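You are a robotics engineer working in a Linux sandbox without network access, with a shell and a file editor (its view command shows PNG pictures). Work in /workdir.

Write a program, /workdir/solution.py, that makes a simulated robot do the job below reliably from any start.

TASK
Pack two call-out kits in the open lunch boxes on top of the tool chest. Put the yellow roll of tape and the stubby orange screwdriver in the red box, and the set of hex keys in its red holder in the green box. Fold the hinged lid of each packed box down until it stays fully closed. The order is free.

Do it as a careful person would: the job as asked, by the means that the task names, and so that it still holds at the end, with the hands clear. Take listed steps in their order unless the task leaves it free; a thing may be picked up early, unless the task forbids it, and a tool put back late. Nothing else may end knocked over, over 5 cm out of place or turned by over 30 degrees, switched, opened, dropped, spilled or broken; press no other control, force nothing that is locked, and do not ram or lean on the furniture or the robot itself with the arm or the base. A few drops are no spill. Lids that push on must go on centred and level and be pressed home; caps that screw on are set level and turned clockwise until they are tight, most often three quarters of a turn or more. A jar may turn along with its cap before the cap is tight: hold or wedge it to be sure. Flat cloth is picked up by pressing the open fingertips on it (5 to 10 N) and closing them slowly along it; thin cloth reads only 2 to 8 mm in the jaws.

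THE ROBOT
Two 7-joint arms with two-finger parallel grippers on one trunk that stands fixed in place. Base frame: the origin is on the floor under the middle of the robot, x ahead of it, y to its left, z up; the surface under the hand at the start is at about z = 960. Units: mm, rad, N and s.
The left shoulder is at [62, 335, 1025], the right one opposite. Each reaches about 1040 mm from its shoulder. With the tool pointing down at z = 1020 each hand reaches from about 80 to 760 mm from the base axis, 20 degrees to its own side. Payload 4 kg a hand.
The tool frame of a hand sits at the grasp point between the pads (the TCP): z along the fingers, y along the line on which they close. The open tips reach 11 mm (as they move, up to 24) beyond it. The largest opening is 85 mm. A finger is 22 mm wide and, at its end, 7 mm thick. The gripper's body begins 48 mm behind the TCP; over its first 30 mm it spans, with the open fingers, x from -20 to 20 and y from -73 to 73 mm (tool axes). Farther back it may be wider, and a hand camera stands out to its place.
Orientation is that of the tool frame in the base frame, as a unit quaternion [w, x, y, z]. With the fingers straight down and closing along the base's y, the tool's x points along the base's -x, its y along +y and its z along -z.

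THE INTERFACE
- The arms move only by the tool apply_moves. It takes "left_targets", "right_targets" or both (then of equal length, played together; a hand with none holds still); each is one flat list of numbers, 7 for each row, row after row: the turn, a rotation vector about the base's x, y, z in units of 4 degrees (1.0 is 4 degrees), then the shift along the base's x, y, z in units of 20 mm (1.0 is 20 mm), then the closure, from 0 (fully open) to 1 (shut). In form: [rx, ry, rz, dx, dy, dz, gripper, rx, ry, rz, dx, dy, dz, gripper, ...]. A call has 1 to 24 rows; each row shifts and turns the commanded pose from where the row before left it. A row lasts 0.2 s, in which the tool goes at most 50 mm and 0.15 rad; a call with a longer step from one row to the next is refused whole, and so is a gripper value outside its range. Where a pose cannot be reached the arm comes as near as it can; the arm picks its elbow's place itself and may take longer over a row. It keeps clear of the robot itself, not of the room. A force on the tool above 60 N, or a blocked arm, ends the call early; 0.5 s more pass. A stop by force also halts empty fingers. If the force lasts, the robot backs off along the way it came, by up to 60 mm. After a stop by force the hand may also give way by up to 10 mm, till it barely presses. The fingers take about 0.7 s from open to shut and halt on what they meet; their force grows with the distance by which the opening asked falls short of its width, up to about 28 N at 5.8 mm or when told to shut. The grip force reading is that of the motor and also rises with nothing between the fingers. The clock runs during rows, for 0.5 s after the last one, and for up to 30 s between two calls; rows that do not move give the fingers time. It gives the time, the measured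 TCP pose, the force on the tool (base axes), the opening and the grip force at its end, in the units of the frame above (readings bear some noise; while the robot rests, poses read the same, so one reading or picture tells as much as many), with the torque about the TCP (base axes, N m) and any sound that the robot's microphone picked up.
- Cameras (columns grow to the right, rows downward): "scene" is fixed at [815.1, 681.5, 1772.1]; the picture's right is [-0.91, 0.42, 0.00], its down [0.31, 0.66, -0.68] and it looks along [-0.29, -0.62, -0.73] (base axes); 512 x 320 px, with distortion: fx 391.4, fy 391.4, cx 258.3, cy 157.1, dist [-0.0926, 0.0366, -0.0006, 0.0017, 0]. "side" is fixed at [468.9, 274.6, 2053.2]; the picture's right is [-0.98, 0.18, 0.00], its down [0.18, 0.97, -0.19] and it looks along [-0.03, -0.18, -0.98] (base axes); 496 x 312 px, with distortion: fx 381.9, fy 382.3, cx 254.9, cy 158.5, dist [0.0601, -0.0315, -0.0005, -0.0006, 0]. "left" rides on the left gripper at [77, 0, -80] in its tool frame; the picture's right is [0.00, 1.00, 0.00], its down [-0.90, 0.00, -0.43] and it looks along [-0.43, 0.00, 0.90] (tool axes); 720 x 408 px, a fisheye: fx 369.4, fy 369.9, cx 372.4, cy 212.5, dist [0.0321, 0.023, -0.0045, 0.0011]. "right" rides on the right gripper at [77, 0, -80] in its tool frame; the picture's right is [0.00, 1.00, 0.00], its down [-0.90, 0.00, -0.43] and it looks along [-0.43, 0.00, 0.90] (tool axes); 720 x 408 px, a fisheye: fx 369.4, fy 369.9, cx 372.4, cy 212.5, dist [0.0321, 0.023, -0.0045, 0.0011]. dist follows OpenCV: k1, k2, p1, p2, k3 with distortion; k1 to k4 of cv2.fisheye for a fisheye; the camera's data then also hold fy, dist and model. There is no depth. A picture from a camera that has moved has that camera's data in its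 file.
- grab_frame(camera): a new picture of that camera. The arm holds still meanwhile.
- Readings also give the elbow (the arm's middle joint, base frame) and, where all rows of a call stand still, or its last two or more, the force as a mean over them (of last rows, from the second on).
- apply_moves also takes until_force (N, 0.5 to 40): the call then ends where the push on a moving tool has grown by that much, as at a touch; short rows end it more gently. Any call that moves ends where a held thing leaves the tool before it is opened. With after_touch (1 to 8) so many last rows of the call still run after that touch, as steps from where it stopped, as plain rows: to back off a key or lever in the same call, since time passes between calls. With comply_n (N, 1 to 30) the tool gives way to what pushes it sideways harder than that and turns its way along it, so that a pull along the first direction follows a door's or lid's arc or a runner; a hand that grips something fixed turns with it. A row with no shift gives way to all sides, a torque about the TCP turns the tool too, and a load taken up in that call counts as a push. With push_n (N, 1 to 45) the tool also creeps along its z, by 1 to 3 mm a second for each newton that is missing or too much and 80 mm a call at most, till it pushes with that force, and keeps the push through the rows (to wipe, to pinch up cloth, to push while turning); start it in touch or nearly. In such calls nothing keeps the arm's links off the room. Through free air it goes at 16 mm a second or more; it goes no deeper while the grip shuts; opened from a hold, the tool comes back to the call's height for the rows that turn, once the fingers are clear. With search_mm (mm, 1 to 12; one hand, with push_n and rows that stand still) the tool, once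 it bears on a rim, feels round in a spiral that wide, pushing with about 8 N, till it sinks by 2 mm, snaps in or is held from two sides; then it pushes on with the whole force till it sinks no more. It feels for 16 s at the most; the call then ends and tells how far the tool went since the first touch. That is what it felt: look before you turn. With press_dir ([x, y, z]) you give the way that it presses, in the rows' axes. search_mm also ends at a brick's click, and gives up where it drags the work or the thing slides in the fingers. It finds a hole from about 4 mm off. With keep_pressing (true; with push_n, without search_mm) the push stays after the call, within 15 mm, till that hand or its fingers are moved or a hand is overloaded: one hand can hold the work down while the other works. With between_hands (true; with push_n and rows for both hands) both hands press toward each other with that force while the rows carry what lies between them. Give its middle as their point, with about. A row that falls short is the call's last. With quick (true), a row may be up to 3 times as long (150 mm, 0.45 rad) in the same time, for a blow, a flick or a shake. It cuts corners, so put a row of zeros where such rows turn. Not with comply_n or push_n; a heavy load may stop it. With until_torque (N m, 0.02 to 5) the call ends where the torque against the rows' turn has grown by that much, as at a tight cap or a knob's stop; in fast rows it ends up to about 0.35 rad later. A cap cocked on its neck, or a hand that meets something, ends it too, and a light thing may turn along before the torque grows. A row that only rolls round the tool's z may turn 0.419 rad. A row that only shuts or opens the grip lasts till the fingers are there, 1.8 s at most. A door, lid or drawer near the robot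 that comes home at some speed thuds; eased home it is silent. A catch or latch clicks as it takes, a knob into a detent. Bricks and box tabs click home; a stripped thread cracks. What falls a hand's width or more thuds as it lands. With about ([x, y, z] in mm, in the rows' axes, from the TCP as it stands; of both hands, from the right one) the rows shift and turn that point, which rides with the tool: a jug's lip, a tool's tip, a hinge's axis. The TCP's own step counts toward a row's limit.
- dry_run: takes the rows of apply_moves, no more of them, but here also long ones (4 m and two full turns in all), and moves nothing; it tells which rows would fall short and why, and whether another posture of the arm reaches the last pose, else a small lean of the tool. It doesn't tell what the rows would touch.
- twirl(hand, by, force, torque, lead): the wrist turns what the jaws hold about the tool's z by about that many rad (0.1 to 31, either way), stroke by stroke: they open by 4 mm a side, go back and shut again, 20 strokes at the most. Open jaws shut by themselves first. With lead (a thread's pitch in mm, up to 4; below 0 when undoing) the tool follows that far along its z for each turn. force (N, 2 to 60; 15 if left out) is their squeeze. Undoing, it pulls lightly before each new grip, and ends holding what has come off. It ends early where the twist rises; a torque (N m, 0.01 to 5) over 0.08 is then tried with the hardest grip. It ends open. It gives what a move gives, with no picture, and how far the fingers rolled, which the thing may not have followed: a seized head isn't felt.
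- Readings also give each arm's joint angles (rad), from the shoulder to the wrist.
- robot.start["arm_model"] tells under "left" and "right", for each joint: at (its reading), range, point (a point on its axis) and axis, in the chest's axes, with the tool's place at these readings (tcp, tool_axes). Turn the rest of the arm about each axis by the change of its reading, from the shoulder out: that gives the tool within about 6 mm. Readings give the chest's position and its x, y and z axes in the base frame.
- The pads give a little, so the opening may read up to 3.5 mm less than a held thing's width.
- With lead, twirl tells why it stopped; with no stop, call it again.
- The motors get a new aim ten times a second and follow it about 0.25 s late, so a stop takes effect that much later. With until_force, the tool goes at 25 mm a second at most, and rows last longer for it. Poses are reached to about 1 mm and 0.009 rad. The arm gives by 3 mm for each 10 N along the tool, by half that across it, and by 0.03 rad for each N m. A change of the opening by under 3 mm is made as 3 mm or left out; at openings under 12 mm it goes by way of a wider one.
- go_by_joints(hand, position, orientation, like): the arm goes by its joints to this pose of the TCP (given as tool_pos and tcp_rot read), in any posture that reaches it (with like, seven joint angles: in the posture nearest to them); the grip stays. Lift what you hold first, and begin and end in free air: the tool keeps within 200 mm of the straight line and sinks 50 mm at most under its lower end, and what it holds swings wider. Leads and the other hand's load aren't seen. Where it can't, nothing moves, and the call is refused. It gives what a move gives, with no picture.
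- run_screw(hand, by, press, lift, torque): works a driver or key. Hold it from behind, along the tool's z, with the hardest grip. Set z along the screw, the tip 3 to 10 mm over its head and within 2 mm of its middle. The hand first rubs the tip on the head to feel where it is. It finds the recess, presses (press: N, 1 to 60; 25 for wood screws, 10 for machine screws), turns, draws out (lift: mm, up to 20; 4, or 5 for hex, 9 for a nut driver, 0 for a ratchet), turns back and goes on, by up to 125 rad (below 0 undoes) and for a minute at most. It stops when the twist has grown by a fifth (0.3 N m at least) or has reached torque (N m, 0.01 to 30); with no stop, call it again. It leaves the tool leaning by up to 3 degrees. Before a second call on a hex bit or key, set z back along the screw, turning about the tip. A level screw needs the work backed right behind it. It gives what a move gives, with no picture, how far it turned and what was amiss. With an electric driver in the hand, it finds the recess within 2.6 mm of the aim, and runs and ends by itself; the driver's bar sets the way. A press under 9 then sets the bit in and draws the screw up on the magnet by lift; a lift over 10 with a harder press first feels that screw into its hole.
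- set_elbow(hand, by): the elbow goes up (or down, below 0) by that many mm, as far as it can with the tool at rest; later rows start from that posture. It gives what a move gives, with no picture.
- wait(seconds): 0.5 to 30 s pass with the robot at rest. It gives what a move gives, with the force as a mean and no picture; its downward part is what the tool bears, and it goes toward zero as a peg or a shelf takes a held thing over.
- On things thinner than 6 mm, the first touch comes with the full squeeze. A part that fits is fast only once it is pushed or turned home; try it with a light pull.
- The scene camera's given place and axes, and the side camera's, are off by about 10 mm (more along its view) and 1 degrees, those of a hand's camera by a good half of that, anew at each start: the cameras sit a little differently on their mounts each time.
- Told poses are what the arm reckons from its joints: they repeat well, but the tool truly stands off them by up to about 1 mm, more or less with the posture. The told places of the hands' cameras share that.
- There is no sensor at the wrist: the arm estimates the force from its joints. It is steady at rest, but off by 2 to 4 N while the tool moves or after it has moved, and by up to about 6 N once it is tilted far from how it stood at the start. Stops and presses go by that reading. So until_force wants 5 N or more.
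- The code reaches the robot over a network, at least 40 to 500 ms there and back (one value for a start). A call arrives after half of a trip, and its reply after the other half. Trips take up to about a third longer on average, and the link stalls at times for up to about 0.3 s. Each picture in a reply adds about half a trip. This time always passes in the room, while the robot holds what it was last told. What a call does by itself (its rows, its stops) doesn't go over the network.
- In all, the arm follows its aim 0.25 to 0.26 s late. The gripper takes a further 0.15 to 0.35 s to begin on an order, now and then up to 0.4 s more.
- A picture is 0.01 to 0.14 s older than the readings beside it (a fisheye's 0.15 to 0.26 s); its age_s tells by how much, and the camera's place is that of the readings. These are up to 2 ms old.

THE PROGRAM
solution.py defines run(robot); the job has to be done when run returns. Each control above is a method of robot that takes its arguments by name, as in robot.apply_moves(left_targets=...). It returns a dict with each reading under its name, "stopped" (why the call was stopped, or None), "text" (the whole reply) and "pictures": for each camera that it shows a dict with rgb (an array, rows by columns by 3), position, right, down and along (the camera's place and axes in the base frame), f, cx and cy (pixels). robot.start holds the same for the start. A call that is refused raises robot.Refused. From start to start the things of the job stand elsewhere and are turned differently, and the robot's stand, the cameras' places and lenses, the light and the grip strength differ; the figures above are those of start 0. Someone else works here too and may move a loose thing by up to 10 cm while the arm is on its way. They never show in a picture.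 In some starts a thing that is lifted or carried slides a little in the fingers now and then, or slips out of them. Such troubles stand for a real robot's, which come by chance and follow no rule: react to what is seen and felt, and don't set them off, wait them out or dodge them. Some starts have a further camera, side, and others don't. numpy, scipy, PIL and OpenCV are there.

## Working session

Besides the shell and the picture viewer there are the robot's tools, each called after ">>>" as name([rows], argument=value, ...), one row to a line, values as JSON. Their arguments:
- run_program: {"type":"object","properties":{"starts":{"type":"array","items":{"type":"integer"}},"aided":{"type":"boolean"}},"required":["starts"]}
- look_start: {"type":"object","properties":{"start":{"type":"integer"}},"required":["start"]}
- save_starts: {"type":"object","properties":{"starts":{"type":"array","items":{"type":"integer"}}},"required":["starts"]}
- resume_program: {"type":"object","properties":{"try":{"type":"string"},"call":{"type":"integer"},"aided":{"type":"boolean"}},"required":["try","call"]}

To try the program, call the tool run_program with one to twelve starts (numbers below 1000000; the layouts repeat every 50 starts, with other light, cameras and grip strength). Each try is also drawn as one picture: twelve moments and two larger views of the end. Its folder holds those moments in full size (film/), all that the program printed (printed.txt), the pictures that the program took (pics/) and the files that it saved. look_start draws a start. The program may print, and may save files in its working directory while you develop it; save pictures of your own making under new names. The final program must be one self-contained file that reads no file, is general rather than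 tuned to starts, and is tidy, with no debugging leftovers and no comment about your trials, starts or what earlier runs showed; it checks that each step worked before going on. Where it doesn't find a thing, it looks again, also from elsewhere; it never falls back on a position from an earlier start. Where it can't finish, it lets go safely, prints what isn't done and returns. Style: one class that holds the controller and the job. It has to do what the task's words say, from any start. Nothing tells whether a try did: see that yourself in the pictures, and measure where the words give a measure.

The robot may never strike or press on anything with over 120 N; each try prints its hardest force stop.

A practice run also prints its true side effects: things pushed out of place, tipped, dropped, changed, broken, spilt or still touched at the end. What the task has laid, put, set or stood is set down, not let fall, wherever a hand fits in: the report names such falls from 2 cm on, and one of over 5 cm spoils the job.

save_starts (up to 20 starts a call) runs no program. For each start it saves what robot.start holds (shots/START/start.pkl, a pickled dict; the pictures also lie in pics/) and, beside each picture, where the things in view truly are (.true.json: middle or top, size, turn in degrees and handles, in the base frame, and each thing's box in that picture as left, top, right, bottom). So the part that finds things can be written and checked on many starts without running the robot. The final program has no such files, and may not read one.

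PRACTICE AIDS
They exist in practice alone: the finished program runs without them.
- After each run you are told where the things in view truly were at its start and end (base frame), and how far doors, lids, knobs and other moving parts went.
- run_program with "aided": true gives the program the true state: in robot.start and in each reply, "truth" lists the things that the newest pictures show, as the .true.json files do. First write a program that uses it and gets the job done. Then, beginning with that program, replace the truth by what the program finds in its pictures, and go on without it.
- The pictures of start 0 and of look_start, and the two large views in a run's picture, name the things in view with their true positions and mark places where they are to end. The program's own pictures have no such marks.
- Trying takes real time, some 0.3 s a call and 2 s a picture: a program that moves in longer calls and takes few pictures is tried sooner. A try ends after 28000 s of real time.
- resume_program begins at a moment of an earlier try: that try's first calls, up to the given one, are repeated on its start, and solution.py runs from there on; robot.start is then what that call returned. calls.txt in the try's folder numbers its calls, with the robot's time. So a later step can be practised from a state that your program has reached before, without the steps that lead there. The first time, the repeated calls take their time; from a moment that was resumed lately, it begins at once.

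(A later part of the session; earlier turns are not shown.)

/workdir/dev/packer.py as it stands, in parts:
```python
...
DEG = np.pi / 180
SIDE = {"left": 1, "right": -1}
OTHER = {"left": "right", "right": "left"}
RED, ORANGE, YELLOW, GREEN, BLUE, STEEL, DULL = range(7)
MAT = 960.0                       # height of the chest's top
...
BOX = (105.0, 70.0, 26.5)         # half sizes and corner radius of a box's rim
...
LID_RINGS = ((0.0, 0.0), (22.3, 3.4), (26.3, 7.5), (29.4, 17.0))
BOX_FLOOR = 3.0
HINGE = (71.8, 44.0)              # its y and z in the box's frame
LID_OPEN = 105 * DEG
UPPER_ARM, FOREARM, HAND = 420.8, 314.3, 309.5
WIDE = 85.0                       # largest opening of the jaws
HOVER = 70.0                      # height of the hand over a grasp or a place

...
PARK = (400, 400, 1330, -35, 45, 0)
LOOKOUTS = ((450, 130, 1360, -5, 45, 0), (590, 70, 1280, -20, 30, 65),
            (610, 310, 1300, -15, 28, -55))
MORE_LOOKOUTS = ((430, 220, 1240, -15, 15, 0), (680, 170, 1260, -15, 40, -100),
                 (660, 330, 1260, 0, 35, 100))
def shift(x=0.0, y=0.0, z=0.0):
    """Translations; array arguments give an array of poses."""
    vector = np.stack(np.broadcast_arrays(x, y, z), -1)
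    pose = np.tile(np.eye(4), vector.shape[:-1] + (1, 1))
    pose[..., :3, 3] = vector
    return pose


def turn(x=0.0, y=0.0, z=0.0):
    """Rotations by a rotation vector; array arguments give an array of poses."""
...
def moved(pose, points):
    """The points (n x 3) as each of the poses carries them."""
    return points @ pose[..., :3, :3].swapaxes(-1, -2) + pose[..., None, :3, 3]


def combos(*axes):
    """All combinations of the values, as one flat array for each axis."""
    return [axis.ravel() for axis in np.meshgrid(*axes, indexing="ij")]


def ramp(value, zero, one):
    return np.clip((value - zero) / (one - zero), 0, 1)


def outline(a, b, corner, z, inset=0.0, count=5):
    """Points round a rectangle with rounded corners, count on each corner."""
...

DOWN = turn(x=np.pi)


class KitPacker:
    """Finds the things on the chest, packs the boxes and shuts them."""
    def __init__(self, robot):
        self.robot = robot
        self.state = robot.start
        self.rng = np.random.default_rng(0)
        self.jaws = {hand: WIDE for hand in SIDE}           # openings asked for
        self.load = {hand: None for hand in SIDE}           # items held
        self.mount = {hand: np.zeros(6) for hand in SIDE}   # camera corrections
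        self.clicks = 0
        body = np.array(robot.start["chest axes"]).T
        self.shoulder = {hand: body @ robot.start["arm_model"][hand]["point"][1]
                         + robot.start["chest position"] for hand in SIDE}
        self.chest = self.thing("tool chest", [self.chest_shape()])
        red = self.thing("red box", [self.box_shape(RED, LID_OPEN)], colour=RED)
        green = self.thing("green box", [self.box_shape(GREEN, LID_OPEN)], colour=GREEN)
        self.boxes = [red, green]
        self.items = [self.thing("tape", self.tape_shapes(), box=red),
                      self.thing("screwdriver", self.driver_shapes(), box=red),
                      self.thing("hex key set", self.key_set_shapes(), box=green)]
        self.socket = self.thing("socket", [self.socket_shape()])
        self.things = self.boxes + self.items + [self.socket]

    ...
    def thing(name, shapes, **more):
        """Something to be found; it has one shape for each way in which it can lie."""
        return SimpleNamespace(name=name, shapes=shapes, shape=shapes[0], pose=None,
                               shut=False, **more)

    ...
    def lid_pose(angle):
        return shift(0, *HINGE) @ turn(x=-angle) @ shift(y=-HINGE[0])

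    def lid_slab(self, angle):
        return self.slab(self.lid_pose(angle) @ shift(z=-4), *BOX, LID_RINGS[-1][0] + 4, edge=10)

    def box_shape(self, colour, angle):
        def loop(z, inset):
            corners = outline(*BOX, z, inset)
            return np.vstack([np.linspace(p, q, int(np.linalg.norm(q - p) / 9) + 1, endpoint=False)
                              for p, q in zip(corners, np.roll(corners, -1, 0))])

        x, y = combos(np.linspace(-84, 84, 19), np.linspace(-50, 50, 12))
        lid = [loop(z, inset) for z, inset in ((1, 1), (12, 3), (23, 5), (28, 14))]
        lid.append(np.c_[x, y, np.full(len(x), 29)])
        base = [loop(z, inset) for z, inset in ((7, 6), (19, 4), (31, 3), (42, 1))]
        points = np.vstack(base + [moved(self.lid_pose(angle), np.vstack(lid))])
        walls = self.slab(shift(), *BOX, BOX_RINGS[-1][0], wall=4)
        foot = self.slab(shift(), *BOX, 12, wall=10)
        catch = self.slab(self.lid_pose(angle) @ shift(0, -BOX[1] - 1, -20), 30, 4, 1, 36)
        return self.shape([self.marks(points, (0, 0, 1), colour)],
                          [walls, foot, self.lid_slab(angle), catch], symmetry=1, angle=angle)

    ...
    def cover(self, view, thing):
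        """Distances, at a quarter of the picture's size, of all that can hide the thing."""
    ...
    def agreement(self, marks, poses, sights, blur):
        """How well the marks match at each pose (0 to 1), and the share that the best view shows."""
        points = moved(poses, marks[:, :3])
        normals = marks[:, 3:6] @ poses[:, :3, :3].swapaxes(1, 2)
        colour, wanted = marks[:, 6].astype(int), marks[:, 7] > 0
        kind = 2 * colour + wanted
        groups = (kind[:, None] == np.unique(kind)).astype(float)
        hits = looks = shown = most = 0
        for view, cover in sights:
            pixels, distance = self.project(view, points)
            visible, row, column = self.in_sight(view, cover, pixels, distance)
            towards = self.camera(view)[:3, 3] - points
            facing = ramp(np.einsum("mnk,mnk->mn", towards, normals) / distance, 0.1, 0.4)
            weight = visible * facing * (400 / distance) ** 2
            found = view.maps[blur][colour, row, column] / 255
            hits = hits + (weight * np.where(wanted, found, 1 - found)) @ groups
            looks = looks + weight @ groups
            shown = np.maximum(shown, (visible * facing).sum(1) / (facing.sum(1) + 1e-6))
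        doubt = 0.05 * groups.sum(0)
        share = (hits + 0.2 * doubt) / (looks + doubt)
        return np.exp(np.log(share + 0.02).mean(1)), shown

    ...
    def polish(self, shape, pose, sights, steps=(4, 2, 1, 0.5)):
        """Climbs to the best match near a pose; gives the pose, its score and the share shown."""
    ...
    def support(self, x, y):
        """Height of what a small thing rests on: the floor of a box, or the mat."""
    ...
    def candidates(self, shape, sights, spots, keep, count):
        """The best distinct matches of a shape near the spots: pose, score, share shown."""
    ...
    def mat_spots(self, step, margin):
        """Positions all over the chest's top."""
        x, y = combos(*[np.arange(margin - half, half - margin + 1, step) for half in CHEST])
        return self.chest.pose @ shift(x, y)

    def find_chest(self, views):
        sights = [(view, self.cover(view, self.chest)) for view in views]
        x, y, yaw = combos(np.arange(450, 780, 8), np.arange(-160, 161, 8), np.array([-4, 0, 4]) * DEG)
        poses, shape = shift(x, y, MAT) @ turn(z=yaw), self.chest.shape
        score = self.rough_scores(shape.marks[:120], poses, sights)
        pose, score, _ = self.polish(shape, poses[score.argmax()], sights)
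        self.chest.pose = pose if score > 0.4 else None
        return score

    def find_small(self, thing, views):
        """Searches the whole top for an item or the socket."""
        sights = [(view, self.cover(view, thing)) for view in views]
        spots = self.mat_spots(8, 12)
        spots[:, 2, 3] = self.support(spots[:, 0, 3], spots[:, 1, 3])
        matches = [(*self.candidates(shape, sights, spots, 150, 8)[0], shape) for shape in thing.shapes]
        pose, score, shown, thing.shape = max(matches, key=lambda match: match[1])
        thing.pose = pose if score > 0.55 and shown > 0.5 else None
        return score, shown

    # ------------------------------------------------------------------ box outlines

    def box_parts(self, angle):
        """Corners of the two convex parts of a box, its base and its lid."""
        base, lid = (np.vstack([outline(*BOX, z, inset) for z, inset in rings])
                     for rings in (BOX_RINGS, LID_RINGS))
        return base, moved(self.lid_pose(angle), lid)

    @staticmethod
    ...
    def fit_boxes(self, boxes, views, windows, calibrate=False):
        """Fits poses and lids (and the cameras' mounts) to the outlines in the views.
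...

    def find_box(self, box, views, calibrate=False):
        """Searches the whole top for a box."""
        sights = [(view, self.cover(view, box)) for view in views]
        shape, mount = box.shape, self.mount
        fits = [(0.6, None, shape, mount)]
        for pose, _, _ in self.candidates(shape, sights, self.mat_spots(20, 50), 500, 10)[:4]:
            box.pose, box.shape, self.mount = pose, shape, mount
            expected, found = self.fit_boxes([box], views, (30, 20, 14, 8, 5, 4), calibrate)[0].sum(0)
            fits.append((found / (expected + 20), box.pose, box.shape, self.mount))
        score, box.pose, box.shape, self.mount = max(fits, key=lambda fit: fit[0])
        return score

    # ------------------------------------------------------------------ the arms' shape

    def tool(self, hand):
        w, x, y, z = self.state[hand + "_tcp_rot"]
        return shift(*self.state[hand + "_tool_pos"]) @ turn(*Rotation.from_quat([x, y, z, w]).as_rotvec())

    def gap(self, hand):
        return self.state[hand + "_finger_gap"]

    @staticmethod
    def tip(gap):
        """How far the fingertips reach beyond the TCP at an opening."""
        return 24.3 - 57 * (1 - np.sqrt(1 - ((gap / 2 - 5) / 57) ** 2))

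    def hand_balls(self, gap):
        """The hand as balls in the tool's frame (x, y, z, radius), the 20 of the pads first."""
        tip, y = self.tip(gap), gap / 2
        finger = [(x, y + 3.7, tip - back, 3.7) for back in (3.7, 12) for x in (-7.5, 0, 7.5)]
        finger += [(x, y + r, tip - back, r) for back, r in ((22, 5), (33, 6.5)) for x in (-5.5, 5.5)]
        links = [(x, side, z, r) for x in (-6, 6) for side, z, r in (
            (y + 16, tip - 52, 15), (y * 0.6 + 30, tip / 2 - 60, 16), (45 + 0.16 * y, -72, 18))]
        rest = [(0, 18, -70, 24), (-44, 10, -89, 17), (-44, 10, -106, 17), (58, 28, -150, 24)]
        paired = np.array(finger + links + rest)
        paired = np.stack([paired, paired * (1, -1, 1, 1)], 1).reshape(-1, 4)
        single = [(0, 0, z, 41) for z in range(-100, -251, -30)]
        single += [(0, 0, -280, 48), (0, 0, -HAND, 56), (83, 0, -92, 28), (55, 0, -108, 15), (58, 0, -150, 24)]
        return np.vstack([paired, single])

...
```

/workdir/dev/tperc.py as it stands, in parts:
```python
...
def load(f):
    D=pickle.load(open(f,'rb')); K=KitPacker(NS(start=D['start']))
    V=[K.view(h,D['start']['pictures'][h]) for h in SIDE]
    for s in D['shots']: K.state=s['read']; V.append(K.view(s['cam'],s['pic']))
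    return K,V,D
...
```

```bash
cd /workdir/dev; python3 - <<'E'
s=open('packer.py').read()
# helpers
s=s.replace('''DOWN = turn(x=np.pi)
''','''def around(a, b, corner, z, inset, spacing):
    """Evenly spaced points on such an outline."""
    corners = outline(a, b, max(corner, inset), z, inset)
    corners = np.vstack([corners, corners[:1]])
    run = np.r_[0, np.cumsum(np.linalg.norm(np.diff(corners, axis=0), axis=1))]
    stops = np.linspace(0, run[-1], int(run[-1] / spacing) + 1, endpoint=False)
    return np.stack([np.interp(stops, run, column) for column in corners.T], 1)


def risk(room):
    """The cost of passing something at this distance."""
    return 6 * np.exp(-np.maximum(room, -25) / 5)


DOWN = turn(x=np.pi)
''')
s=s.replace('''        def loop(z, inset):
            corners = outline(*BOX, z, inset)
            return np.vstack([np.linspace(p, q, int(np.linalg.norm(q - p) / 9) + 1, endpoint=False)
                              for p, q in zip(corners, np.roll(corners, -1, 0))])

''','')
s=s.replace("loop(z, inset) for","around(*BOX, z, inset, 9) for")
s=s.replace('''    def lid_slab(self, angle):
        return self.slab(self.lid_pose(angle) @ shift(z=-4), *BOX, LID_RINGS[-1][0] + 4, edge=10)
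''','''    def lid_slabs(self, angle):
        """The lid and the catch on its front edge."""
        return [self.slab(self.lid_pose(angle), *BOX, LID_HEIGHT, edge=15),
                self.slab(self.lid_pose(angle) @ shift(0, -BOX[1], -20), 32, 4, 1, 32)]
''')
s=s.replace('''        catch = self.slab(self.lid_pose(angle) @ shift(0, -BOX[1] - 1, -20), 30, 4, 1, 36)
''','').replace("[walls, foot, self.lid_slab(angle), catch]","[walls, foot] + self.lid_slabs(angle)")
s=s.replace("BOX_FLOOR = 3.0\n","BOX_FLOOR, LID_HEIGHT = 3.0, 29.4\n")
s=s.replace("pose=None,\n                               shut=False, **more)","pose=None,\n                               lost=True, **more)")
s=s.replace("colour=RED)","colour=RED, shut=False)").replace("colour=GREEN)","colour=GREEN, shut=False)")
s=s.replace('''        self.load = {hand: None for hand in SIDE}           # items held
''','''        self.held = None                                    # hand, item and grip while carrying
''')
s=s.replace('''            shown = np.maximum(shown, (visible * facing).sum(1) / (facing.sum(1) + 1e-6))
''','''            clear = visible * facing * ramp(distance, 680, 520)
            shown = np.maximum(shown, clear.sum(1) / (facing.sum(1) + 1e-6))
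''')
s=s.replace('''        self.chest.pose = pose if score > 0.4 else None
        return score
''','''        if score > 0.4:
            self.chest.pose, self.chest.lost = pose, False
''')
a=s.index("        pose, score, shown, thing.shape = max"); b=s.index("    # ------------------------------------------------------------------ box outlines")
s=s[:a]+'''        pose, score, shown, shape = max(matches, key=lambda match: match[1])
        thing.lost = score < 0.62 or shown < 0.5
        if not thing.lost:
            thing.pose, thing.shape = pose, shape
        self.note("search", thing.name, score, shown, pose[:3, 3])

    def track_small(self, thing, views):
        """Checks an item or the socket where it was last seen, and searches if it is gone."""
        if not thing.lost:
            sights = [(view, self.cover(view, thing)) for view in views]
            pose, score, shown = self.polish(thing.shape, thing.pose, sights)
            self.note("track", thing.name, score, shown, pose[:3, 3])
            if shown < 0.6:
                return
            if score > 0.6:
                thing.pose = pose
                return
        self.find_small(thing, views)

'''+s[b:]
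a=s.index("    def find_box"); b=s.index("    # ------------------------------------------------------------------ the arms")
s=s[:a]+'''    def find_box(self, box, views, calibrate=False):
        """Searches the whole top for a box, first with its lid as it was last seen."""
        sights = [(view, self.cover(view, box)) for view in views]
        mount = self.mount
        fits = [(0.65, True, box.pose, box.shape, mount)]
        for angle in (box.shape.angle, LID_OPEN - box.shape.angle, 80 * DEG):
            shape = self.box_shape(box.colour, angle)
            for pose, _, _ in self.candidates(shape, sights, self.mat_spots(20, 50), 500, 10)[:4]:
                box.pose, box.shape, self.mount = pose, shape, mount
                expected, found = self.fit_boxes([box], views, (30, 20, 14, 8, 5, 4), calibrate)[0].sum(0)
                fits.append((found / (expected + 20), False, box.pose, box.shape, self.mount))
            if max(fit[0] for fit in fits) > 0.75:
                break
        score, box.lost, box.pose, box.shape, self.mount = max(fits, key=lambda fit: fit[0])
        self.note("search", box.name, score, box.shape.angle / DEG)

    def track_box(self, box, views):
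        """Checks a box where it was last seen, and searches if it is gone."""
        if not box.lost:
            pose, shape = box.pose, box.shape
            expected, found = self.fit_boxes([box], views, (10, 6, 4))[0].sum(0)
            self.note("track", box.name, expected, found, box.pose[:3, 3], box.shape.angle / DEG)
            if expected >= 40 and found > 0.7 * expected:
                return
            box.pose, box.shape = pose, shape
            if expected < 40:
                return
        self.find_box(box, views)

'''+s[b:]
s+='''
    def posture(self, hand, poses):
        """Joint angles that reach the poses with the elbow up, the elbows, and the arm's span."""
        arm = poses[:, :3, 3] - HAND * poses[:, :3, 2] - self.shoulder[hand]
        span = np.linalg.norm(arm, axis=1)
        heading = np.arctan2(arm[:, 1], arm[:, 0])
        bend = np.arccos(np.clip((span ** 2 - UPPER_ARM ** 2 - FOREARM ** 2) / (2 * UPPER_ARM * FOREARM), -1, 1))
        lean = (np.arctan2(np.hypot(arm[:, 0], arm[:, 1]), arm[:, 2])
                - np.arctan2(FOREARM * np.sin(bend), UPPER_ARM + FOREARM * np.cos(bend)))
        forearm = turn(z=heading) @ turn(y=lean + bend)
        wrist, side = forearm.swapaxes(1, 2) @ poses, SIDE[hand]
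        joints = np.c_[-side * heading, lean, 0 * lean, bend,
                       side * np.arctan2(wrist[:, 1, 2], wrist[:, 0, 2]),
                       np.arccos(np.clip(wrist[:, 2, 2], -1, 1)),
                       side * np.arctan2(-wrist[:, 2, 1], wrist[:, 2, 0])]
        return joints, forearm[:, :3, 2], span

    def strain(self, hand, poses):
        """The cost of coming near the end of the arm's reach or of a joint's range."""
        joints, _, span = self.posture(hand, poses)
        spent = np.c_[(span - 680) / 48, (joints[:, 3] - 2.1) / 0.3, (np.abs(joints[:, 4]) - 1.2) / 0.8,
                      (joints[:, 5] - 1.7) / 0.28, (0.6 - joints[:, 5]) / 0.4, (np.abs(joints[:, 6]) - 1.7) / 0.9]
        return 2 * (np.maximum(spent, 0) ** 3).sum(1) + BARRED * (spent > 1).any(1)

    def bearing(self, hand, x, y):
        return turn(z=np.arctan2(y - self.shoulder[hand][1], x - self.shoulder[hand][0]))

    def to_poses(self, hand, coords):
        """Poses from x, y, z, the tool's outward and sideways lean, and its roll."""
        x, y, z, outward, sideways, roll = np.transpose(coords)
        return shift(x, y, z) @ self.bearing(hand, x, y) @ turn(sideways, -outward) @ DOWN @ turn(z=roll)

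    def to_coords(self, hand, pose):
        local = self.bearing(hand, *pose[:2, 3]).T @ pose
        level = np.hypot(*local[:2, 2]) + 1e-9
        outward, sideways = local[:2, 2] * np.arctan2(level, -local[2, 2]) / level
        rest = (turn(sideways, -outward) @ DOWN).T @ local
        return np.r_[pose[:3, 3], outward, sideways, np.arctan2(rest[1, 0], rest[0, 0])]

    @staticmethod
    def station(hand, spot):
        x, y, z, heading, tilt, roll = np.multiply(spot, (1, SIDE[hand], 1, SIDE[hand] * DEG, DEG, SIDE[hand] * DEG))
        return shift(x, y, z) @ turn(z=heading) @ turn(y=-tilt) @ DOWN @ turn(z=roll)

    # ------------------------------------------------------------------ clearance

    def obstacles(self, hand, *ignored):
        """All solids, each with the pose of its owner; the other hand counts as parked."""
        solids = [(thing.pose, slab) for thing in [self.chest] + self.things
                  if thing.pose is not None and not any(thing is other for other in ignored)
                  for slab in thing.shape.slabs]
        return solids + [(self.station(OTHER[hand], PARK), self.slab(shift(z=-370), 105, 105, 105, 395, edge=60))]

    @staticmethod
    def distance(points, solids):
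        """Signed distance of each point from the nearest solid."""
        flat_points = np.float32(points).reshape(-1, 3).T
        nearest = np.full(flat_points.shape[1], 1000, np.float32)
        for owner, slab in solids:
            inverse = np.float32(np.linalg.inv(owner @ slab.pose))
            x, y, z = inverse[:3, :3] @ flat_points + inverse[:3, 3:]
            x, y = np.abs(x) - (slab.a - slab.corner), np.abs(y) - (slab.b - slab.corner)
            out = np.sqrt(np.maximum(x, 0) ** 2 + np.maximum(y, 0) ** 2) + np.minimum(np.maximum(x, y), 0)
            out -= slab.corner
            if slab.wall:
                out = np.abs(out + slab.wall / 2) - slab.wall / 2
            edge = np.float32(slab.edge) * (z > slab.height / 2)
            out, up = out + edge, np.maximum(z - slab.height, -z) + edge
            gap = np.sqrt(np.maximum(out, 0) ** 2 + np.maximum(up, 0) ** 2) + np.minimum(np.maximum(out, up), 0)
            nearest = np.minimum(nearest, gap - edge)
        return nearest.reshape(points.shape[:-1])

    def ball_room(self, poses, balls, solids):
        """Distance from the solids of each ball, as each pose carries it."""
        return self.distance(moved(poses, balls[:, :3]), solids) - balls[:, 3]

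    def hand_room(self, hand, poses, gap, solids):
        """Distance of hand and forearm from the solids and, but for the pads, from the mat."""
        balls = self.hand_balls(gap)
        points = moved(poses, balls[:, :3])
        wrist = poses[:, :3, 3] - HAND * poses[:, :3, 2]
        forearm = wrist[:, None] - self.posture(hand, poses)[1][:, None] * np.array([[70], [140], [210]])
        points, radius = np.concatenate([points, forearm], 1), np.r_[balls[:, 3], [56] * 3]
        over_mat = (points[:, PADS:, 2] - radius[PADS:]).min(1) - MAT
        return np.minimum((self.distance(points, solids) - radius).min(1), over_mat)

    @staticmethod
    def item_balls(shape):
        """Balls along the upper and lower outline of an item."""
        balls = []
        for slab in shape.slabs:
            radius = min(5, slab.b)
            for z in (radius, slab.height - radius):
                points = moved(slab.pose, around(slab.a, slab.b, slab.corner, z, radius, 11))
                balls.append(np.c_[points, np.full(len(points), radius)])
        return np.vstack(balls)

    def inside(self, item, box):
        """Whether all of an item lies within the walls of a box."""
        space = [(box.pose, self.slab(shift(z=-100), *BOX, 300))]
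        return self.ball_room(item.pose, self.item_balls(item.shape) * (1, 1, 1, 0), space).max() < 0

    # ------------------------------------------------------------------ planning

    def approaches(self, hand, poses, costs, gap, solids, item_poses, balls):
        """Adds to the costs that of the best straight way down to each pose; gives that way too."""
        total, ways = np.full(len(poses), np.inf), np.zeros((len(poses), 3))
        costs = costs + self.strain(hand, poses)
        chosen = np.flatnonzero(costs < BARRED)
        if not len(chosen):
            return total, ways
        room = self.hand_room(hand, poses[chosen], gap, solids)
        best = np.argsort(costs[chosen] + risk(room))[:30]
        chosen, room = chosen[best], room[best]
        axis = poses[chosen, :3, 2]
        for slant in (0, 0.5, 1):
            way = HOVER * (slant * axis / axis[:, 2:] + (0, 0, 1 - slant))
            rises = shift(*(np.linspace(0.15, 1, 6)[:, None, None] * way).T.swapaxes(1, 2))
            along = (rises @ poses[chosen]).reshape(-1, 4, 4)
            least = np.minimum(room, self.hand_room(hand, along, gap, solids).reshape(6, -1).min(0))
            load_room = self.ball_room(rises @ item_poses[chosen], balls, solids).min((0, 2))
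            cost = (costs[chosen] + self.strain(hand, rises[-1] @ poses[chosen]) + risk(least)
                    + risk(load_room) + BARRED * (least < 0.5) + 0.05 * slant)
            better = cost < total[chosen]
            total[chosen[better]], ways[chosen[better]] = cost[better], way[better]
        return total, ways

    def grasps(self, hand, item):
        """Ways to take hold of an item, the best first."""
        shape, solids = item.shape, self.obstacles(hand, item)
        yaws = np.arange(24) * np.pi / 12 if shape.symmetry == 24 else (0, np.pi)
        yaw, tilt, hold = combos(yaws, np.array([-30, -20, -10, 0, 10, 20, 28, 36, 44]) * DEG, shape.holds)
        lowest = 4 + 11 * np.abs(np.sin(tilt))          # of the middle of the fingertips' edge
        depth = np.maximum(6, (shape.height / 2 - lowest) / np.cos(tilt))
        grips = (shift(hold, 0, lowest + depth * np.cos(tilt)) @ turn(z=yaw) @ turn(y=-tilt)
                 @ DOWN @ shift(z=depth - self.tip(shape.width)))
        costs = 1.5 * tilt ** 2 + (np.abs(hold - shape.holds[0]) / 20) ** 2
        kinds = np.c_[tilt, hold, yaw * (shape.symmetry < 24)]
        options = []
        for kind in np.unique(tilt):
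            part = np.flatnonzero(tilt == kind)
            for opening in {min(shape.width + 2 * margin, WIDE) for margin in (4, 9, 16)}:
                cost, ways = self.approaches(
                    hand, item.pose @ grips[part], costs[part] + risk((opening - shape.width) / 2 + 3), opening,
                    solids, np.tile(item.pose, (len(part), 1, 1)), self.item_balls(shape))
                options += [SimpleNamespace(hand=hand, item=item, cost=c, grip=grips[i], way=way,
                                            opening=opening, kind=tuple(kinds[i]))
                            for i, c, way in zip(part, cost, ways) if c < BARRED]
        return sorted(options, key=lambda option: option.cost)

    def spots(self, hand, item, half):
        """Poses in which an item can be set down, and their costs.

        half is 0 for all of its box, 1 or -1 for one end of it, and None for the mat.
        """
        box = item.box
        if half is None:
            poses = (self.mat_spots(35, 70)[:, None] @ turn(z=np.arange(12) * np.pi / 6)).reshape(-1, 4, 4)
            poses = poses[self.support(poses[:, 0, 3], poses[:, 1, 3]) == MAT]
            costs = np.linalg.norm(poses[:, :2, 3] - (520, 0.5 * box.pose[1, 3]), axis=1) / 100
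        else:
            x, y, yaw = combos(np.array([46, 56, 66]) * half if half else np.arange(-66, 67, 11),
                               np.arange(-30, 21, 10), np.arange(24) * np.pi / 12)
            poses, costs = box.pose @ shift(x, y, BOX_FLOOR) @ turn(z=yaw), np.zeros(len(x))
        room = self.ball_room(poses, self.item_balls(item.shape), self.obstacles(hand, item)).min(1)
        free = room > (3 if half is not None else 20)
        return poses[free], (costs + risk(room))[free]

    def best_place(self, hand, item, grip, spots):
        """The best of the spots for an item held in this way."""
        poses, costs = spots
        if not len(poses):
            return SimpleNamespace(cost=np.inf)
        costs = costs + 0.1 * np.abs(self.posture(hand, poses @ grip)[0][:, 6])
        cost, ways = self.approaches(hand, poses @ grip, costs, item.shape.width + 10,
                                     self.obstacles(hand, item), poses, self.item_balls(item.shape))
        best = cost.argmin()
        return SimpleNamespace(cost=cost[best], pose=poses[best], way=ways[best])

    def best_transfer(self, grasps, half):
        """The cheapest pair of a grasp and a place that goes with it."""
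        best, places, spots = SimpleNamespace(cost=BARRED), {}, {}
        for grasp in grasps:
            if grasp.cost >= best.cost:
                break
            hand, item, key = grasp.hand, grasp.item, (grasp.hand, grasp.kind)
            if hand not in spots:
                spots[hand] = self.spots(hand, item, half)
            if key not in places:
                places[key] = self.best_place(hand, item, grasp.grip, spots[hand])
            if grasp.cost + places[key].cost < best.cost:
                best = SimpleNamespace(cost=grasp.cost + places[key].cost, grasp=grasp, half=half,
                                       place=places[key])
        return best

    def plan_packing(self, items):
        """The easiest item to pack next; the first in a box leaves one end of it free."""
        grasps = {item.name: sorted((grasp for hand in SIDE for grasp in self.grasps(hand, item)),
                                    key=lambda grasp: grasp.cost) for item in items}
        plans = []
        for box in self.boxes:
            names = [item.name for item in items if item.box is box]
            if len(names) == 1:
                plan = self.best_transfer(grasps[names[0]], 0)
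                plans.append((plan.cost, plan))
            elif names:
                splits = [[self.best_transfer(grasps[name], half * end) for name, end in zip(names, (1, -1))]
                          for half in (1, -1)]
                split = min(splits, key=lambda pair: sum(plan.cost for plan in pair))
                plans += [(plan.cost, plan) for plan in split]
        plan = min(plans, key=lambda entry: entry[0])[1]
        if plan.cost >= BARRED:
            plan = min((self.best_transfer(options, None) for options in grasps.values()),
                       key=lambda option: option.cost)
        return plan if plan.cost < BARRED else None

    def plan_closing(self, hand, box):
        """A path on which the shut fingers fold a lid down from behind, and where they press it."""
        start, balls = box.shape.angle, self.hand_balls(0)
        lid = box.pose @ self.lid_pose(start)
        lid_solids = [(box.pose, slab) for slab in self.lid_slabs(start)]
        x, depth, *leans = combos((-60, -30, 0, 30, 60), (18, 30), np.arange(0, 61, 7.5) * DEG,
                                  np.arange(-30, 31, 15) * DEG, np.arange(-135, 136, 45) * DEG)
        tips = moved(lid, np.c_[x, depth - BOX[1], np.full(len(x), LID_HEIGHT)])
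        poses = self.to_poses(hand, np.c_[tips, np.transpose(leans)]) @ shift(z=4 - self.tip(0))
        costs = (x / 100) ** 2 + 0.5 * (leans[0] ** 2 + leans[1] ** 2) + 0.05 * np.abs(leans[2])

        near, far = np.zeros(len(x)), np.full(len(x), 64.0)     # back off until the hand just touches
        for _ in range(7):
            middle = (near + far) / 2
            clear = self.ball_room(shift(*np.outer(lid[:3, 2], middle)) @ poses, balls, lid_solids).min(1) > 0
            near, far = np.where(clear, near, middle), np.where(clear, middle, far)
        poses = shift(*np.outer(lid[:3, 2], far)) @ poses
        room, points = self.ball_room(poses, balls, lid_solids), moved(poses, balls[:, :3])
        contact = points[np.arange(len(x)), room.argmin(1)]
        on_lid = moved(np.linalg.inv(lid), contact)

        def swept(angle):
            return moved(box.pose @ self.lid_pose(angle), on_lid) - contact

        forward = swept(start - 0.005)
        forward /= np.linalg.norm(forward, axis=1, keepdims=True)
        square = self.distance(contact, lid_solids) - self.distance(contact + forward, lid_solids)
        pads = moved(np.linalg.inv(lid), points[:, :PADS])
        bite = BOX[1] + HINGE[0] - 4 - np.hypot(pads[..., 1] - HINGE[0], pads[..., 2]).min(1) + 3.7
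        costs += 3 * (1 - square) ** 2 + risk(bite - 2) + BARRED * ((room.argmin(1) >= PADS) | (square < 0.15))

        angles = np.linspace(start + 9 * DEG, min(start, 48 * DEG), 12)
        arcs = np.stack([shift(*swept(angle).T) @ poses for angle in angles], 1)
        lowest = points[np.arange(len(x)), points[:, :PADS, 2].argmin(1)] - (0, 0, 3.7)
        presses = shift(*((box.pose @ (0, -44, HINGE[1] + LID_HEIGHT, 1))[:3] - lowest).T) @ poses
        costs += self.strain(hand, arcs[:, 0]) + self.strain(hand, arcs[:, -1]) + self.strain(hand, presses)

        others = self.obstacles(hand, box)
        shut = [(box.pose, slab) for slab in self.box_shape(box.colour, 0).slabs]
        falling = [[(box.pose, slab) for slab in self.lid_slabs(min(angle, start))] for angle in angles]
        best = SimpleNamespace(cost=BARRED)
        for i in np.argsort(costs)[:150]:
            if costs[i] >= best.cost:
                break
            arc, press = arcs[i], presses[i]
            onward = self.to_poses(hand, np.linspace(self.to_coords(hand, arc[-1]), self.to_coords(hand, press), 6))
            least = min(self.hand_room(hand, np.vstack([arc, onward]), 0, others).min(),
                        self.ball_room(press, balls[PADS:], shut).min(),
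                        *(self.ball_room(arc[:k + 1], balls[PADS:], solids).min() for k, solids in enumerate(falling)))
            for way in (np.array([0, 0, 50]), -60 * arc[0, :3, 2]):
                entry = shift(*np.outer(way, np.linspace(0, 1, 5))) @ arc[0]
                room = min(least, self.hand_room(hand, entry, 0, others + lid_solids).min())
                cost = costs[i] + risk(room) + self.strain(hand, entry[-1:])[0] + BARRED * (room < 1)
                if cost < best.cost:
                    best = SimpleNamespace(cost=cost, hand=hand, arc=arc, press=press, hover=entry[-1],
                                           info=(x[i], depth[i], *(np.degrees(lean[i]) for lean in leans), square[i], bite[i], room))
        return best

    def route(self, hand, start, goal, gap, grip=None):
        """A path of straight legs round all obstacles; with an item in the hand, a low one.

        Gives poses a row apart, closer where room is tight, and the least room on the way.
        """
        item = self.held.item if grip is not None else None
        solids = self.obstacles(hand, item)

        def judge(coords):
            poses = self.to_poses(hand, coords)
            room = self.hand_room(hand, poses, gap, solids)
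            toll = 1 + self.strain(hand, poses)
            if item is not None:
                balls = self.item_balls(item.shape)
                room = np.minimum(room, self.ball_room(poses @ np.linalg.inv(grip), balls, solids).min(1))
                toll += np.maximum(coords[:, 2] - MAT - 90, 0) / 30
            return toll + 2 * risk(room / 2.5) + BARRED * (room < 4), room

        def length(change):
            return np.linalg.norm(change * (1, 1, 1, 200, 200, 120), axis=-1)

        def leg(i, j):
            return np.linspace(nodes[i], nodes[j], int(lengths[i, j] / 10) + 2)

        ends = np.array([self.to_coords(hand, start), self.to_coords(hand, goal)])
        count = 500
        nodes = ends[0] + np.clip(self.rng.uniform(-0.25, 1.25, (count, 1)), 0, 1) * (ends[1] - ends[0])
        nodes += self.rng.normal(size=(count, 6)) * (90, 90, 0, 0.25, 0.2, 0.4) * self.rng.uniform(0, 1.5, (count, 1))
        low = min(ends[:, 2].min(), MAT + 90)
        nodes[:, 2] = low + (1320 - low) * self.rng.uniform(size=count) ** 2
        tolls = judge(nodes)[0]
        usable = np.flatnonzero(tolls < 20)[:130]
        nodes, tolls = np.vstack([ends, nodes[usable]]), np.r_[1, 1, tolls[usable]]
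        lengths = length(nodes[:, None] - nodes)
        costs = lengths * (tolls[:, None] + tolls) / 2 + 25
        known = set()
        for attempt in range(400):
            previous = dijkstra(costs, indices=0, return_predecessors=True)[1]
            path = [1]
            while path[0] != 0:
                path.insert(0, previous[path[0]])
            legs = list(zip(path, path[1:]))
            if known.issuperset(legs):
                break
            for i, j in set(legs) - known:
                costs[i, j] = costs[j, i] = lengths[i, j] * judge(leg(i, j))[0].mean() + 25
                known |= {(i, j), (j, i)}
            costs *= np.where([[(i, j) in known for j in range(0)] for i in range(0)], 1, 1) if False else 1
        rows, least = [], np.inf
        for i, j in legs:
            coords = leg(i, j)
            room = judge(coords)[1]
            run = np.linspace(0, lengths[i, j], len(coords))
            pace = np.minimum(np.clip(room, 14, 28 if item else 40), 10 + 0.7 * np.minimum(run, run[::-1]))
            clock = np.r_[0, np.cumsum(np.diff(run) / pace[1:])]
            turning = np.abs(nodes[j, 3:] - nodes[i, 3:]).sum()
            ticks = np.linspace(0, clock[-1], int(max(clock[-1], turning / 0.08)) + 2)[1:]
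            rows.append(np.stack([np.interp(ticks, clock, column) for column in coords.T], 1))
            least = min(least, room.min())
        return self.to_poses(hand, np.vstack(rows)), least, attempt, nodes[path]

    def note(self, *a): pass
'''
s=s.replace("HOVER = 70.0 ","PADS = 20                         # how many of a hand's balls make up its pads\nBARRED = 100.0                    # the cost of what cannot be done\nHOVER = 70.0 ")
s=s.replace("(x, y, z, radius), the 20 of the pads first","(x, y, z, radius), those of the pads first")
s=s.replace("            costs *= np.where([[(i, j) in known for j in range(0)] for i in range(0)], 1, 1) if False else 1\n","")
open('packer.py','w').write(s)
E
cat > tplan.py <<'E'
import sys,glob,pickle,time,json,numpy as np,cv2
from types import SimpleNamespace as NS
from packer import *
np.set_printoptions(precision=1,suppress=True,linewidth=200)
NAMES={'tape':'insulating tape','screwdriver':'stubby screwdriver','hex key set':'hex key set','socket':'wheel socket'}
def truth(i):
    th={}
    for f in glob.glob(f'../shots/{i}/pics/*.true.json'):
        for t in json.load(open(f))['things']: th[(t['name'],tuple(t['centre']))]=t
    return list(th.values())
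def tp(t): return shift(*t['centre'][:2],960)@turn(z=t['yaw']*DEG)
CH={3:(50,-50),4:(0,0),7:(50,0),9:(50,0),10:(0,0),20:(50,0),22:(50,0),27:(50,0),28:(50,0)}
def world(i):
    K=KitPacker(NS(start=pickle.load(open(f'../shots/{i}/start.pkl','rb')))); T=truth(i)
    d=[t for t in T if 'drawer' in t['name']]; off=np.array(d[0]['centre'][:2])-(511,0) if d else CH.get(i,(50,0))
    K.chest.pose=shift(609+off[0],off[1],960)
    for b,t in zip(K.boxes,sorted([t for t in T if t['name']=='lunch box'],key=lambda t:-t['centre'][1])): b.pose=tp(t)
    for x in K.items+[K.socket]:
        t=[t for t in T if t['name']==NAMES[x.name]]
        if t: x.pose=tp(t[0])
    if K.socket.pose is None:
        y=np.arange(-100,101,10.); P=moved(K.chest.pose,np.c_[120+0*y,y,20+0*y]); K.socket.pose=shift(*P[K.distance(P,K.obstacles('left')).argmax()][:2],960)
    for x in K.things: x.lost=False
    return K
def dry(K,log):
    todo=list(K.items); cur={h:K.station(h,PARK) for h in SIDE}; worst=0; low=99
    def go(h,goal,gap,grip=None):
        nonlocal low
        t0=time.time(); P,least,n,nodes=K.route(h,cur[h],goal,gap,grip); cur[h]=goal; low=min(low,least)
        return f"[{len(nodes)-1}L {len(P)}r c{least:.0f} z{P[:,2,3].max():.0f} s{K.strain(h,P).max():.0f} n{n} {time.time()-t0:.1f}s]"
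    for step in range(8):
        t0=time.time()
        box=[b for b in K.boxes if not b.shut and not any(i.box is b for i in todo)]
        if box:
            box=box[0]; p=min((K.plan_closing(h,box) for h in SIDE),key=lambda p:p.cost)
            if p.cost>=BARRED: log('  NO CLOSE',box.name); return 100,low
            cur[OTHER[p.hand]]=K.station(OTHER[p.hand],PARK)
            log('  close',box.name,p.hand,round(p.cost,1),np.array(p.info)*[1,1,1,1,1,100,1,1],f'{time.time()-t0:.1f}s',go(p.hand,p.hover,0)); box.shut=True; box.shape=K.box_shape(box.colour,0); cur[p.hand]=shift(z=50)@p.press
        elif todo:
            p=K.plan_packing(todo)
            if p is None: log('  NO PLAN',[i.name for i in todo]); return 100,low
            g=p.grasp; h=g.hand; it=g.item; cur[OTHER[h]]=K.station(OTHER[h],PARK); dt=time.time()-t0
            a=go(h,shift(*g.way)@it.pose@g.grip,g.opening); K.held=NS(item=it); b=go(h,shift(*p.place.way)@p.place.pose@g.grip,it.shape.width,g.grip); K.held=None
            log('  pack',it.name[:6],h,p.half,f'{g.cost:.1f}+{p.place.cost:.1f}',np.array(g.kind[:2])*[57.3,1],g.opening,(np.linalg.inv(it.box.pose)@p.place.pose)[:2,3],f'{dt:.1f}s',a,b)
            it.pose=p.place.pose
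            if p.half is not None: todo=[i for i in todo if i is not it]
        else: return worst,low
        worst=max(worst,p.cost)
    return 100,low
if __name__=='__main__':
    for i in map(int,sys.argv[1:]):
        print('==',i); print('  worst %.1f room %.0f'%dry(world(i),print))
E
export OMP_NUM_THREADS=1; python3 - <<'E'
from tperc import *
D=pickle.load(open('../runs/008_start72/survey.pkl','rb')); K=KitPacker(NS(start=D['start']))
np.set_printoptions(precision=2)
for s in D['shots']:
    K.state=s['read']; h=s['cam']; T=K.tool(h); print(K.posture(h,T[None])[0][0],np.array(K.state[h+'_joint angles']),K.strain(h,T[None]),np.abs(K.to_poses(h,K.to_coords(h,T))-T).max().round(4))
for sp in (PARK,)+LOOKOUTS+MORE_LOOKOUTS: print(sp,K.strain('left',K.station('left',sp)[None]),K.posture('left',K.station('left',sp)[None])[0])
E
python3 tplan.py 0 7 22 31
```

```text
[ 0.83 -0.08 -0.    1.2   0.51  1.4  -0.67] [ 0.64 -0.08 -0.14  1.2   0.47  1.39 -0.63] [0.] 0.0
[0.51 0.36 0.   0.78 0.08 1.48 0.99] [ 0.4   0.37 -0.19  0.77  0.17  1.48  0.96] [0.] 0.0
[-0.03  0.31  0.    0.77 -0.14  1.59 -0.7 ] [ 0.04  0.32  0.16  0.76 -0.22  1.6  -0.65] [0.] 0.0
[ 0.83 -0.07 -0.    1.2   0.5   1.41 -0.67] [ 0.62 -0.08 -0.16  1.2   0.46  1.39 -0.63] [0.] 0.0
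[0.51 0.37 0.   0.77 0.08 1.48 0.99] [ 0.39  0.38 -0.21  0.77  0.18  1.48  0.95] [0.] 0.0
[-0.03  0.32  0.    0.76 -0.13  1.6  -0.7 ] [ 0.03  0.32  0.14  0.75 -0.21  1.61 -0.66] [0.] 0.0
(400, 400, 1330, -35, 45, 0) [0.02] [[-0.88 -0.11 -0.    1.34 -0.8   1.76  1.27]]
(450, 130, 1360, -5, 45, 0) [0.] [[ 0.83 -0.08 -0.    1.21  0.51  1.4  -0.67]]
(590, 70, 1280, -20, 30, 65) [0.] [[0.51 0.37 0.   0.78 0.08 1.48 0.99]]
(610, 310, 1300, -15, 28, -55) [0.] [[-0.03  0.31  0.    0.77 -0.14  1.59 -0.7 ]]
(430, 220, 1240, -15, 15, 0) [0.] [[ 0.31  0.01  0.    1.26  0.01  1.61 -0.05]]
(680, 170, 1260, -15, 40, -100) [0.] [[ 0.26  0.33  0.    1.01 -0.    1.11 -1.74]]
(660, 330, 1260, 0, 35, 100) [0.] [[0.01 0.28 0.   1.02 0.01 1.23 1.73]]
== 0
  pack hex ke right 0 0.2+0.3 [10.  0.] 68 [11.  0.] 1.9s [1L 33r c56 z1326 s0 n1 0.0s] [2L 18r c23 z1079 s0 n56 0.3s]
  close green box right 2.2 [60.  18.  30.  30.  45.  90.8 16.9  7.9] 0.4s [3L 28r c12 z1252 s0 n64 0.2s]
  pack screwd left -1 0.3+0.7 [ 20. -25.] 68 [-46. -10.] 1.4s [1L 28r c56 z1325 s0 n1 0.0s] [3L 35r c29 z1077 s0 n76 0.3s]
  pack tape left 0 3.0+1.0 [-20.   0.] 85.0 [44. 10.] 0.6s [2L 34r c31 z1116 s0 n31 0.1s] [1L 24r c28 z1058 s0 n33 0.1s]
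  close red box right 2.5 [30.  18.  45.  30.  45.  96.5 17.5  7.1] 0.3s [1L 22r c31 z1326 s0 n14 0.1s]
  worst 4.0 room 12
== 7
  pack screwd left -1 0.2+0.6 [  0. -21.] 68 [-46. -10.] 2.2s [2L 34r c34 z1328 s0 n77 0.2s] [3L 24r c-30 z1129 s0 n399 1.2s]
  pack tape left 0 2.6+2.9 [-30.   0.] 80 [44.  0.] 0.9s [3L 58r c15 z1080 s0 n213 0.5s] [3L 71r c18 z1060 s0 n107 0.4s]
  close red box right 0.5 [ 0.  30.  30.  30.   0.  96.2 23.7 17.7] 1.0s [1L 15r c53 z1323 s0 n1 0.0s]
  NO PLAN ['hex key set']
  worst 100.0 room -30
== 22
  pack tape left 1 0.5+0.8 [20.  0.] 85.0 [ 46. -10.] 2.2s [1L 30r c63 z1326 s0 n1 0.0s] [2L 15r c16 z1075 s0 n44 0.2s]
  pack screwd left 0 5.3+0.8 [ 28. -25.] 44 [-44.   0.] 1.1s [2L 19r c16 z1135 s0 n64 0.2s] [2L 20r c25 z1062 s0 n32 0.2s]
  close red box left 0.5 [  0.   30.   15.  -30.   45.   96.   22.9  17.9] 0.6s [3L 27r c24 z1248 s0 n117 0.3s]
  pack hex ke right 0 2.7+0.8 [-30.   0.] 68 [11.  0.] 0.5s [1L 29r c56 z1325 s0 n1 0.0s] [3L 61r c25 z1073 s0 n65 0.3s]
  NO CLOSE green box
  worst 100.0 room 16
== 31
  pack hex ke right 0 0.5+0.4 [10.  0.] 68 [-11.  -0.] 1.7s [1L 17r c56 z1321 s0 n1 0.0s] [1L 27r c25 z1061 s0 n47 0.2s]
  close green box left 1.4 [-30.   18.   37.5 -15.  -45.   96.5  16.6  11. ] 0.6s [1L 24r c33 z1326 s0 n1 0.0s]
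  pack tape left -1 0.7+0.9 [28.  0.] 85.0 [-46.  10.] 1.1s [2L 26r c35 z1156 s0 n17 0.1s] [2L 18r c33 z1073 s0 n21 0.1s]
  pack screwd left 0 5.4+1.9 [-30. -21.] 68 [ 44. -10.] 0.4s [2L 26r c40 z1073 s0 n23 0.1s] [2L 62r c24 z1062 s0 n61 0.3s]
  NO CLOSE red box
  worst 100.0 room 24
```

```bash
cd /workdir/dev; cat > d3.py <<'E'
from tplan import *
K=world(0); it=K.items[1]; it.pose=K.boxes[0].pose@shift(-46,-10,3)@turn(z=1.57); it=K.items[0]
for h in SIDE:
    G=K.grasps(h,it); sp=K.spots(h,it,0); seen=set()
    for g in G:
        if g.kind in seen: continue
        seen.add(g.kind); p=K.best_place(h,it,g.grip,sp); T=p.pose@g.grip
        print(h,np.round(g.kind[0]/DEG),round(g.cost,1),round(p.cost,1),K.to_coords(h,T)*[1,1,1,57,57,57],K.hand_room(h,T[None],72,K.obstacles(h,it)),K.strain(h,np.array([T,shift(*p.way)@T])))
E
python3 d3.py; python3 - <<'E'
import re
s=open('/workdir/dev/packer.py').read()
s=s.replace("        others = self.obstacles(hand, box)\n","        others = self.obstacles(hand, box)\n        if DBG: print(hand,[(x[i],depth[i],*np.round([np.degrees(l[i]) for l in leans]).tolist(),round(costs[i],1),round(square[i],2),round(bite[i],1),room[i].argmin(),self.posture(hand,arcs[i,:1])[2].round()) for i in np.argsort(costs)[:8]],sep='\\n')\n")
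open('/tmp/pk2.py','w').write("DBG=1\n"+s.split('"""',2)[2])
E
cat > d4.py <<'E'
from tplan import *
sys.path.insert(0,'/tmp'); import pk2,tplan; tplan.KitPacker=pk2.KitPacker
np.set_printoptions(legacy='1.25')
K=world(22); print(K.plan_closing('right',K.boxes[1]).cost)
K=world(31); print(K.plan_closing('left',K.boxes[0]).cost)
E
python3 d4.py
```

```text
left -20.0 3.0 0.6 [ 631.8  253.   987.7   10.9  -16.7 -122.5] [18.5] [0. 0.]
left -30.0 3.6 1.1 [ 615.2  250.6  988.1   22.4  -19.7 -137.9] [10.] [0.  0.1]
left -10.0 3.7 0.7 [ 618.2  247.9  986.7    5.5   -8.3 -123.2] [17.1] [0.1 0.1]
left 0.0 4.8 0.5 [ 619.1  246.   985.     0.     0.  -108.5] [16.3] [0. 0.]
left 10.0 4.9 0.6 [617.  245.6 986.7   9.4   3.3 -19. ] [11.9] [0. 0.]
left 28.0 4.9 0.7 [624.9 245.3 988.1  15.6 -23.1  55.7] [14.5] [0. 0.]
left 20.0 5.0 0.4 [625.5 244.  987.7  11.2 -16.5  55.6] [20.2] [0. 0.]
left 36.0 5.2 1.4 [618.  237.6 988.   20.5 -29.4  54.8] [8.8] [0. 0.]
left 44.0 6.1 3.6 [615.6 237.6 987.6  33.5 -28.2  39.8] [3.1] [0. 0.]
right -20.0 3.5 inf [644.8 263.4 987.7  18.1   8.2 155. ] [-5.2] [121.5 121.5]
right -10.0 3.7 inf [646.  265.2 986.7   7.7   6.3 140.1] [-1.3] [173.9 173.9]
right -30.0 3.7 6.3 [610.4 245.7 988.1  23.4  18.5 140.9] [6.4] [1.9 1.9]
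right 28.0 4.2 2.3 [622.1 237.8 988.1  26.1  -9.8  20.6] [7.4] [0.4 0.2]
right 20.0 4.2 8.5 [604.1 224.6 987.7  19.6   3.1  -9. ] [7.2] [1.2 1.7]
right 36.0 4.3 3.2 [634.8 242.3 988.   29.2 -20.7  35.1] [6.7] [0.3 0.1]
right 0.0 4.8 inf [646.2 267.3 985.   -0.    0.  140.2] [2.4] [247.3 247.3]
right 10.0 4.9 inf [646.4 269.3 986.7  -7.7  -6.3 140.3] [7.6] [358.5 358.5]
right 44.0 5.6 4.2 [614.3 252.9 987.6  40.2  17.2 -23.1] [2.2] [0. 0.]
right
[(60, 30, 38.0, 30.0, 45.0, 101.4, 0.85, 15.2, 20, array([700.])), (60, 30, 45.0, 30.0, 45.0, 101.5, 0.89, 13.9, 20, array([662.])), (60, 30, 53.0, 30.0, 45.0, 102.7, 0.76, 13.9, 21, array([631.])), (-30, 30, 45.0, -15.0, 0.0, 102.8, 0.9, 6.7, 23, array([691.])), (60, 30, 45.0, -15.0, 45.0, 103.1, 0.91, 6.9, 22, array([661.])), (60, 30, 45.0, -15.0, 0.0, 103.2, 0.89, 6.5, 23, array([661.])), (60, 30, 38.0, 15.0, 45.0, 103.2, 0.53, 8.5, 22, array([702.])), (60, 30, 45.0, -15.0, -135.0, 103.2, 0.91, 6.9, 29, array([661.]))]
100.0
left
[(-60, 30, 60.0, 30.0, 135.0, 102.8, 0.97, 12.9, 48, array([702.])), (30, 30, 60.0, 30.0, 45.0, 103.2, 0.99, 14.0, 32, array([694.])), (30, 30, 53.0, 30.0, 45.0, 103.9, 0.99, 10.7, 32, array([727.])), (60, 30, 60.0, -30.0, 0.0, 104.4, 0.15, 13.6, 33, array([690.])), (30, 30, 53.0, -15.0, -45.0, 105.6, 0.12, 10.9, 40, array([722.])), (0, 30, 60.0, 30.0, 135.0, 105.7, 0.0, 13.6, 48, array([692.])), (0, 30, 60.0, -30.0, -135.0, 105.8, -0.1, 15.5, 32, array([696.])), (0, 30, 53.0, -15.0, -45.0, 105.9, 0.12, 11.0, 40, array([725.]))]
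100.0
```

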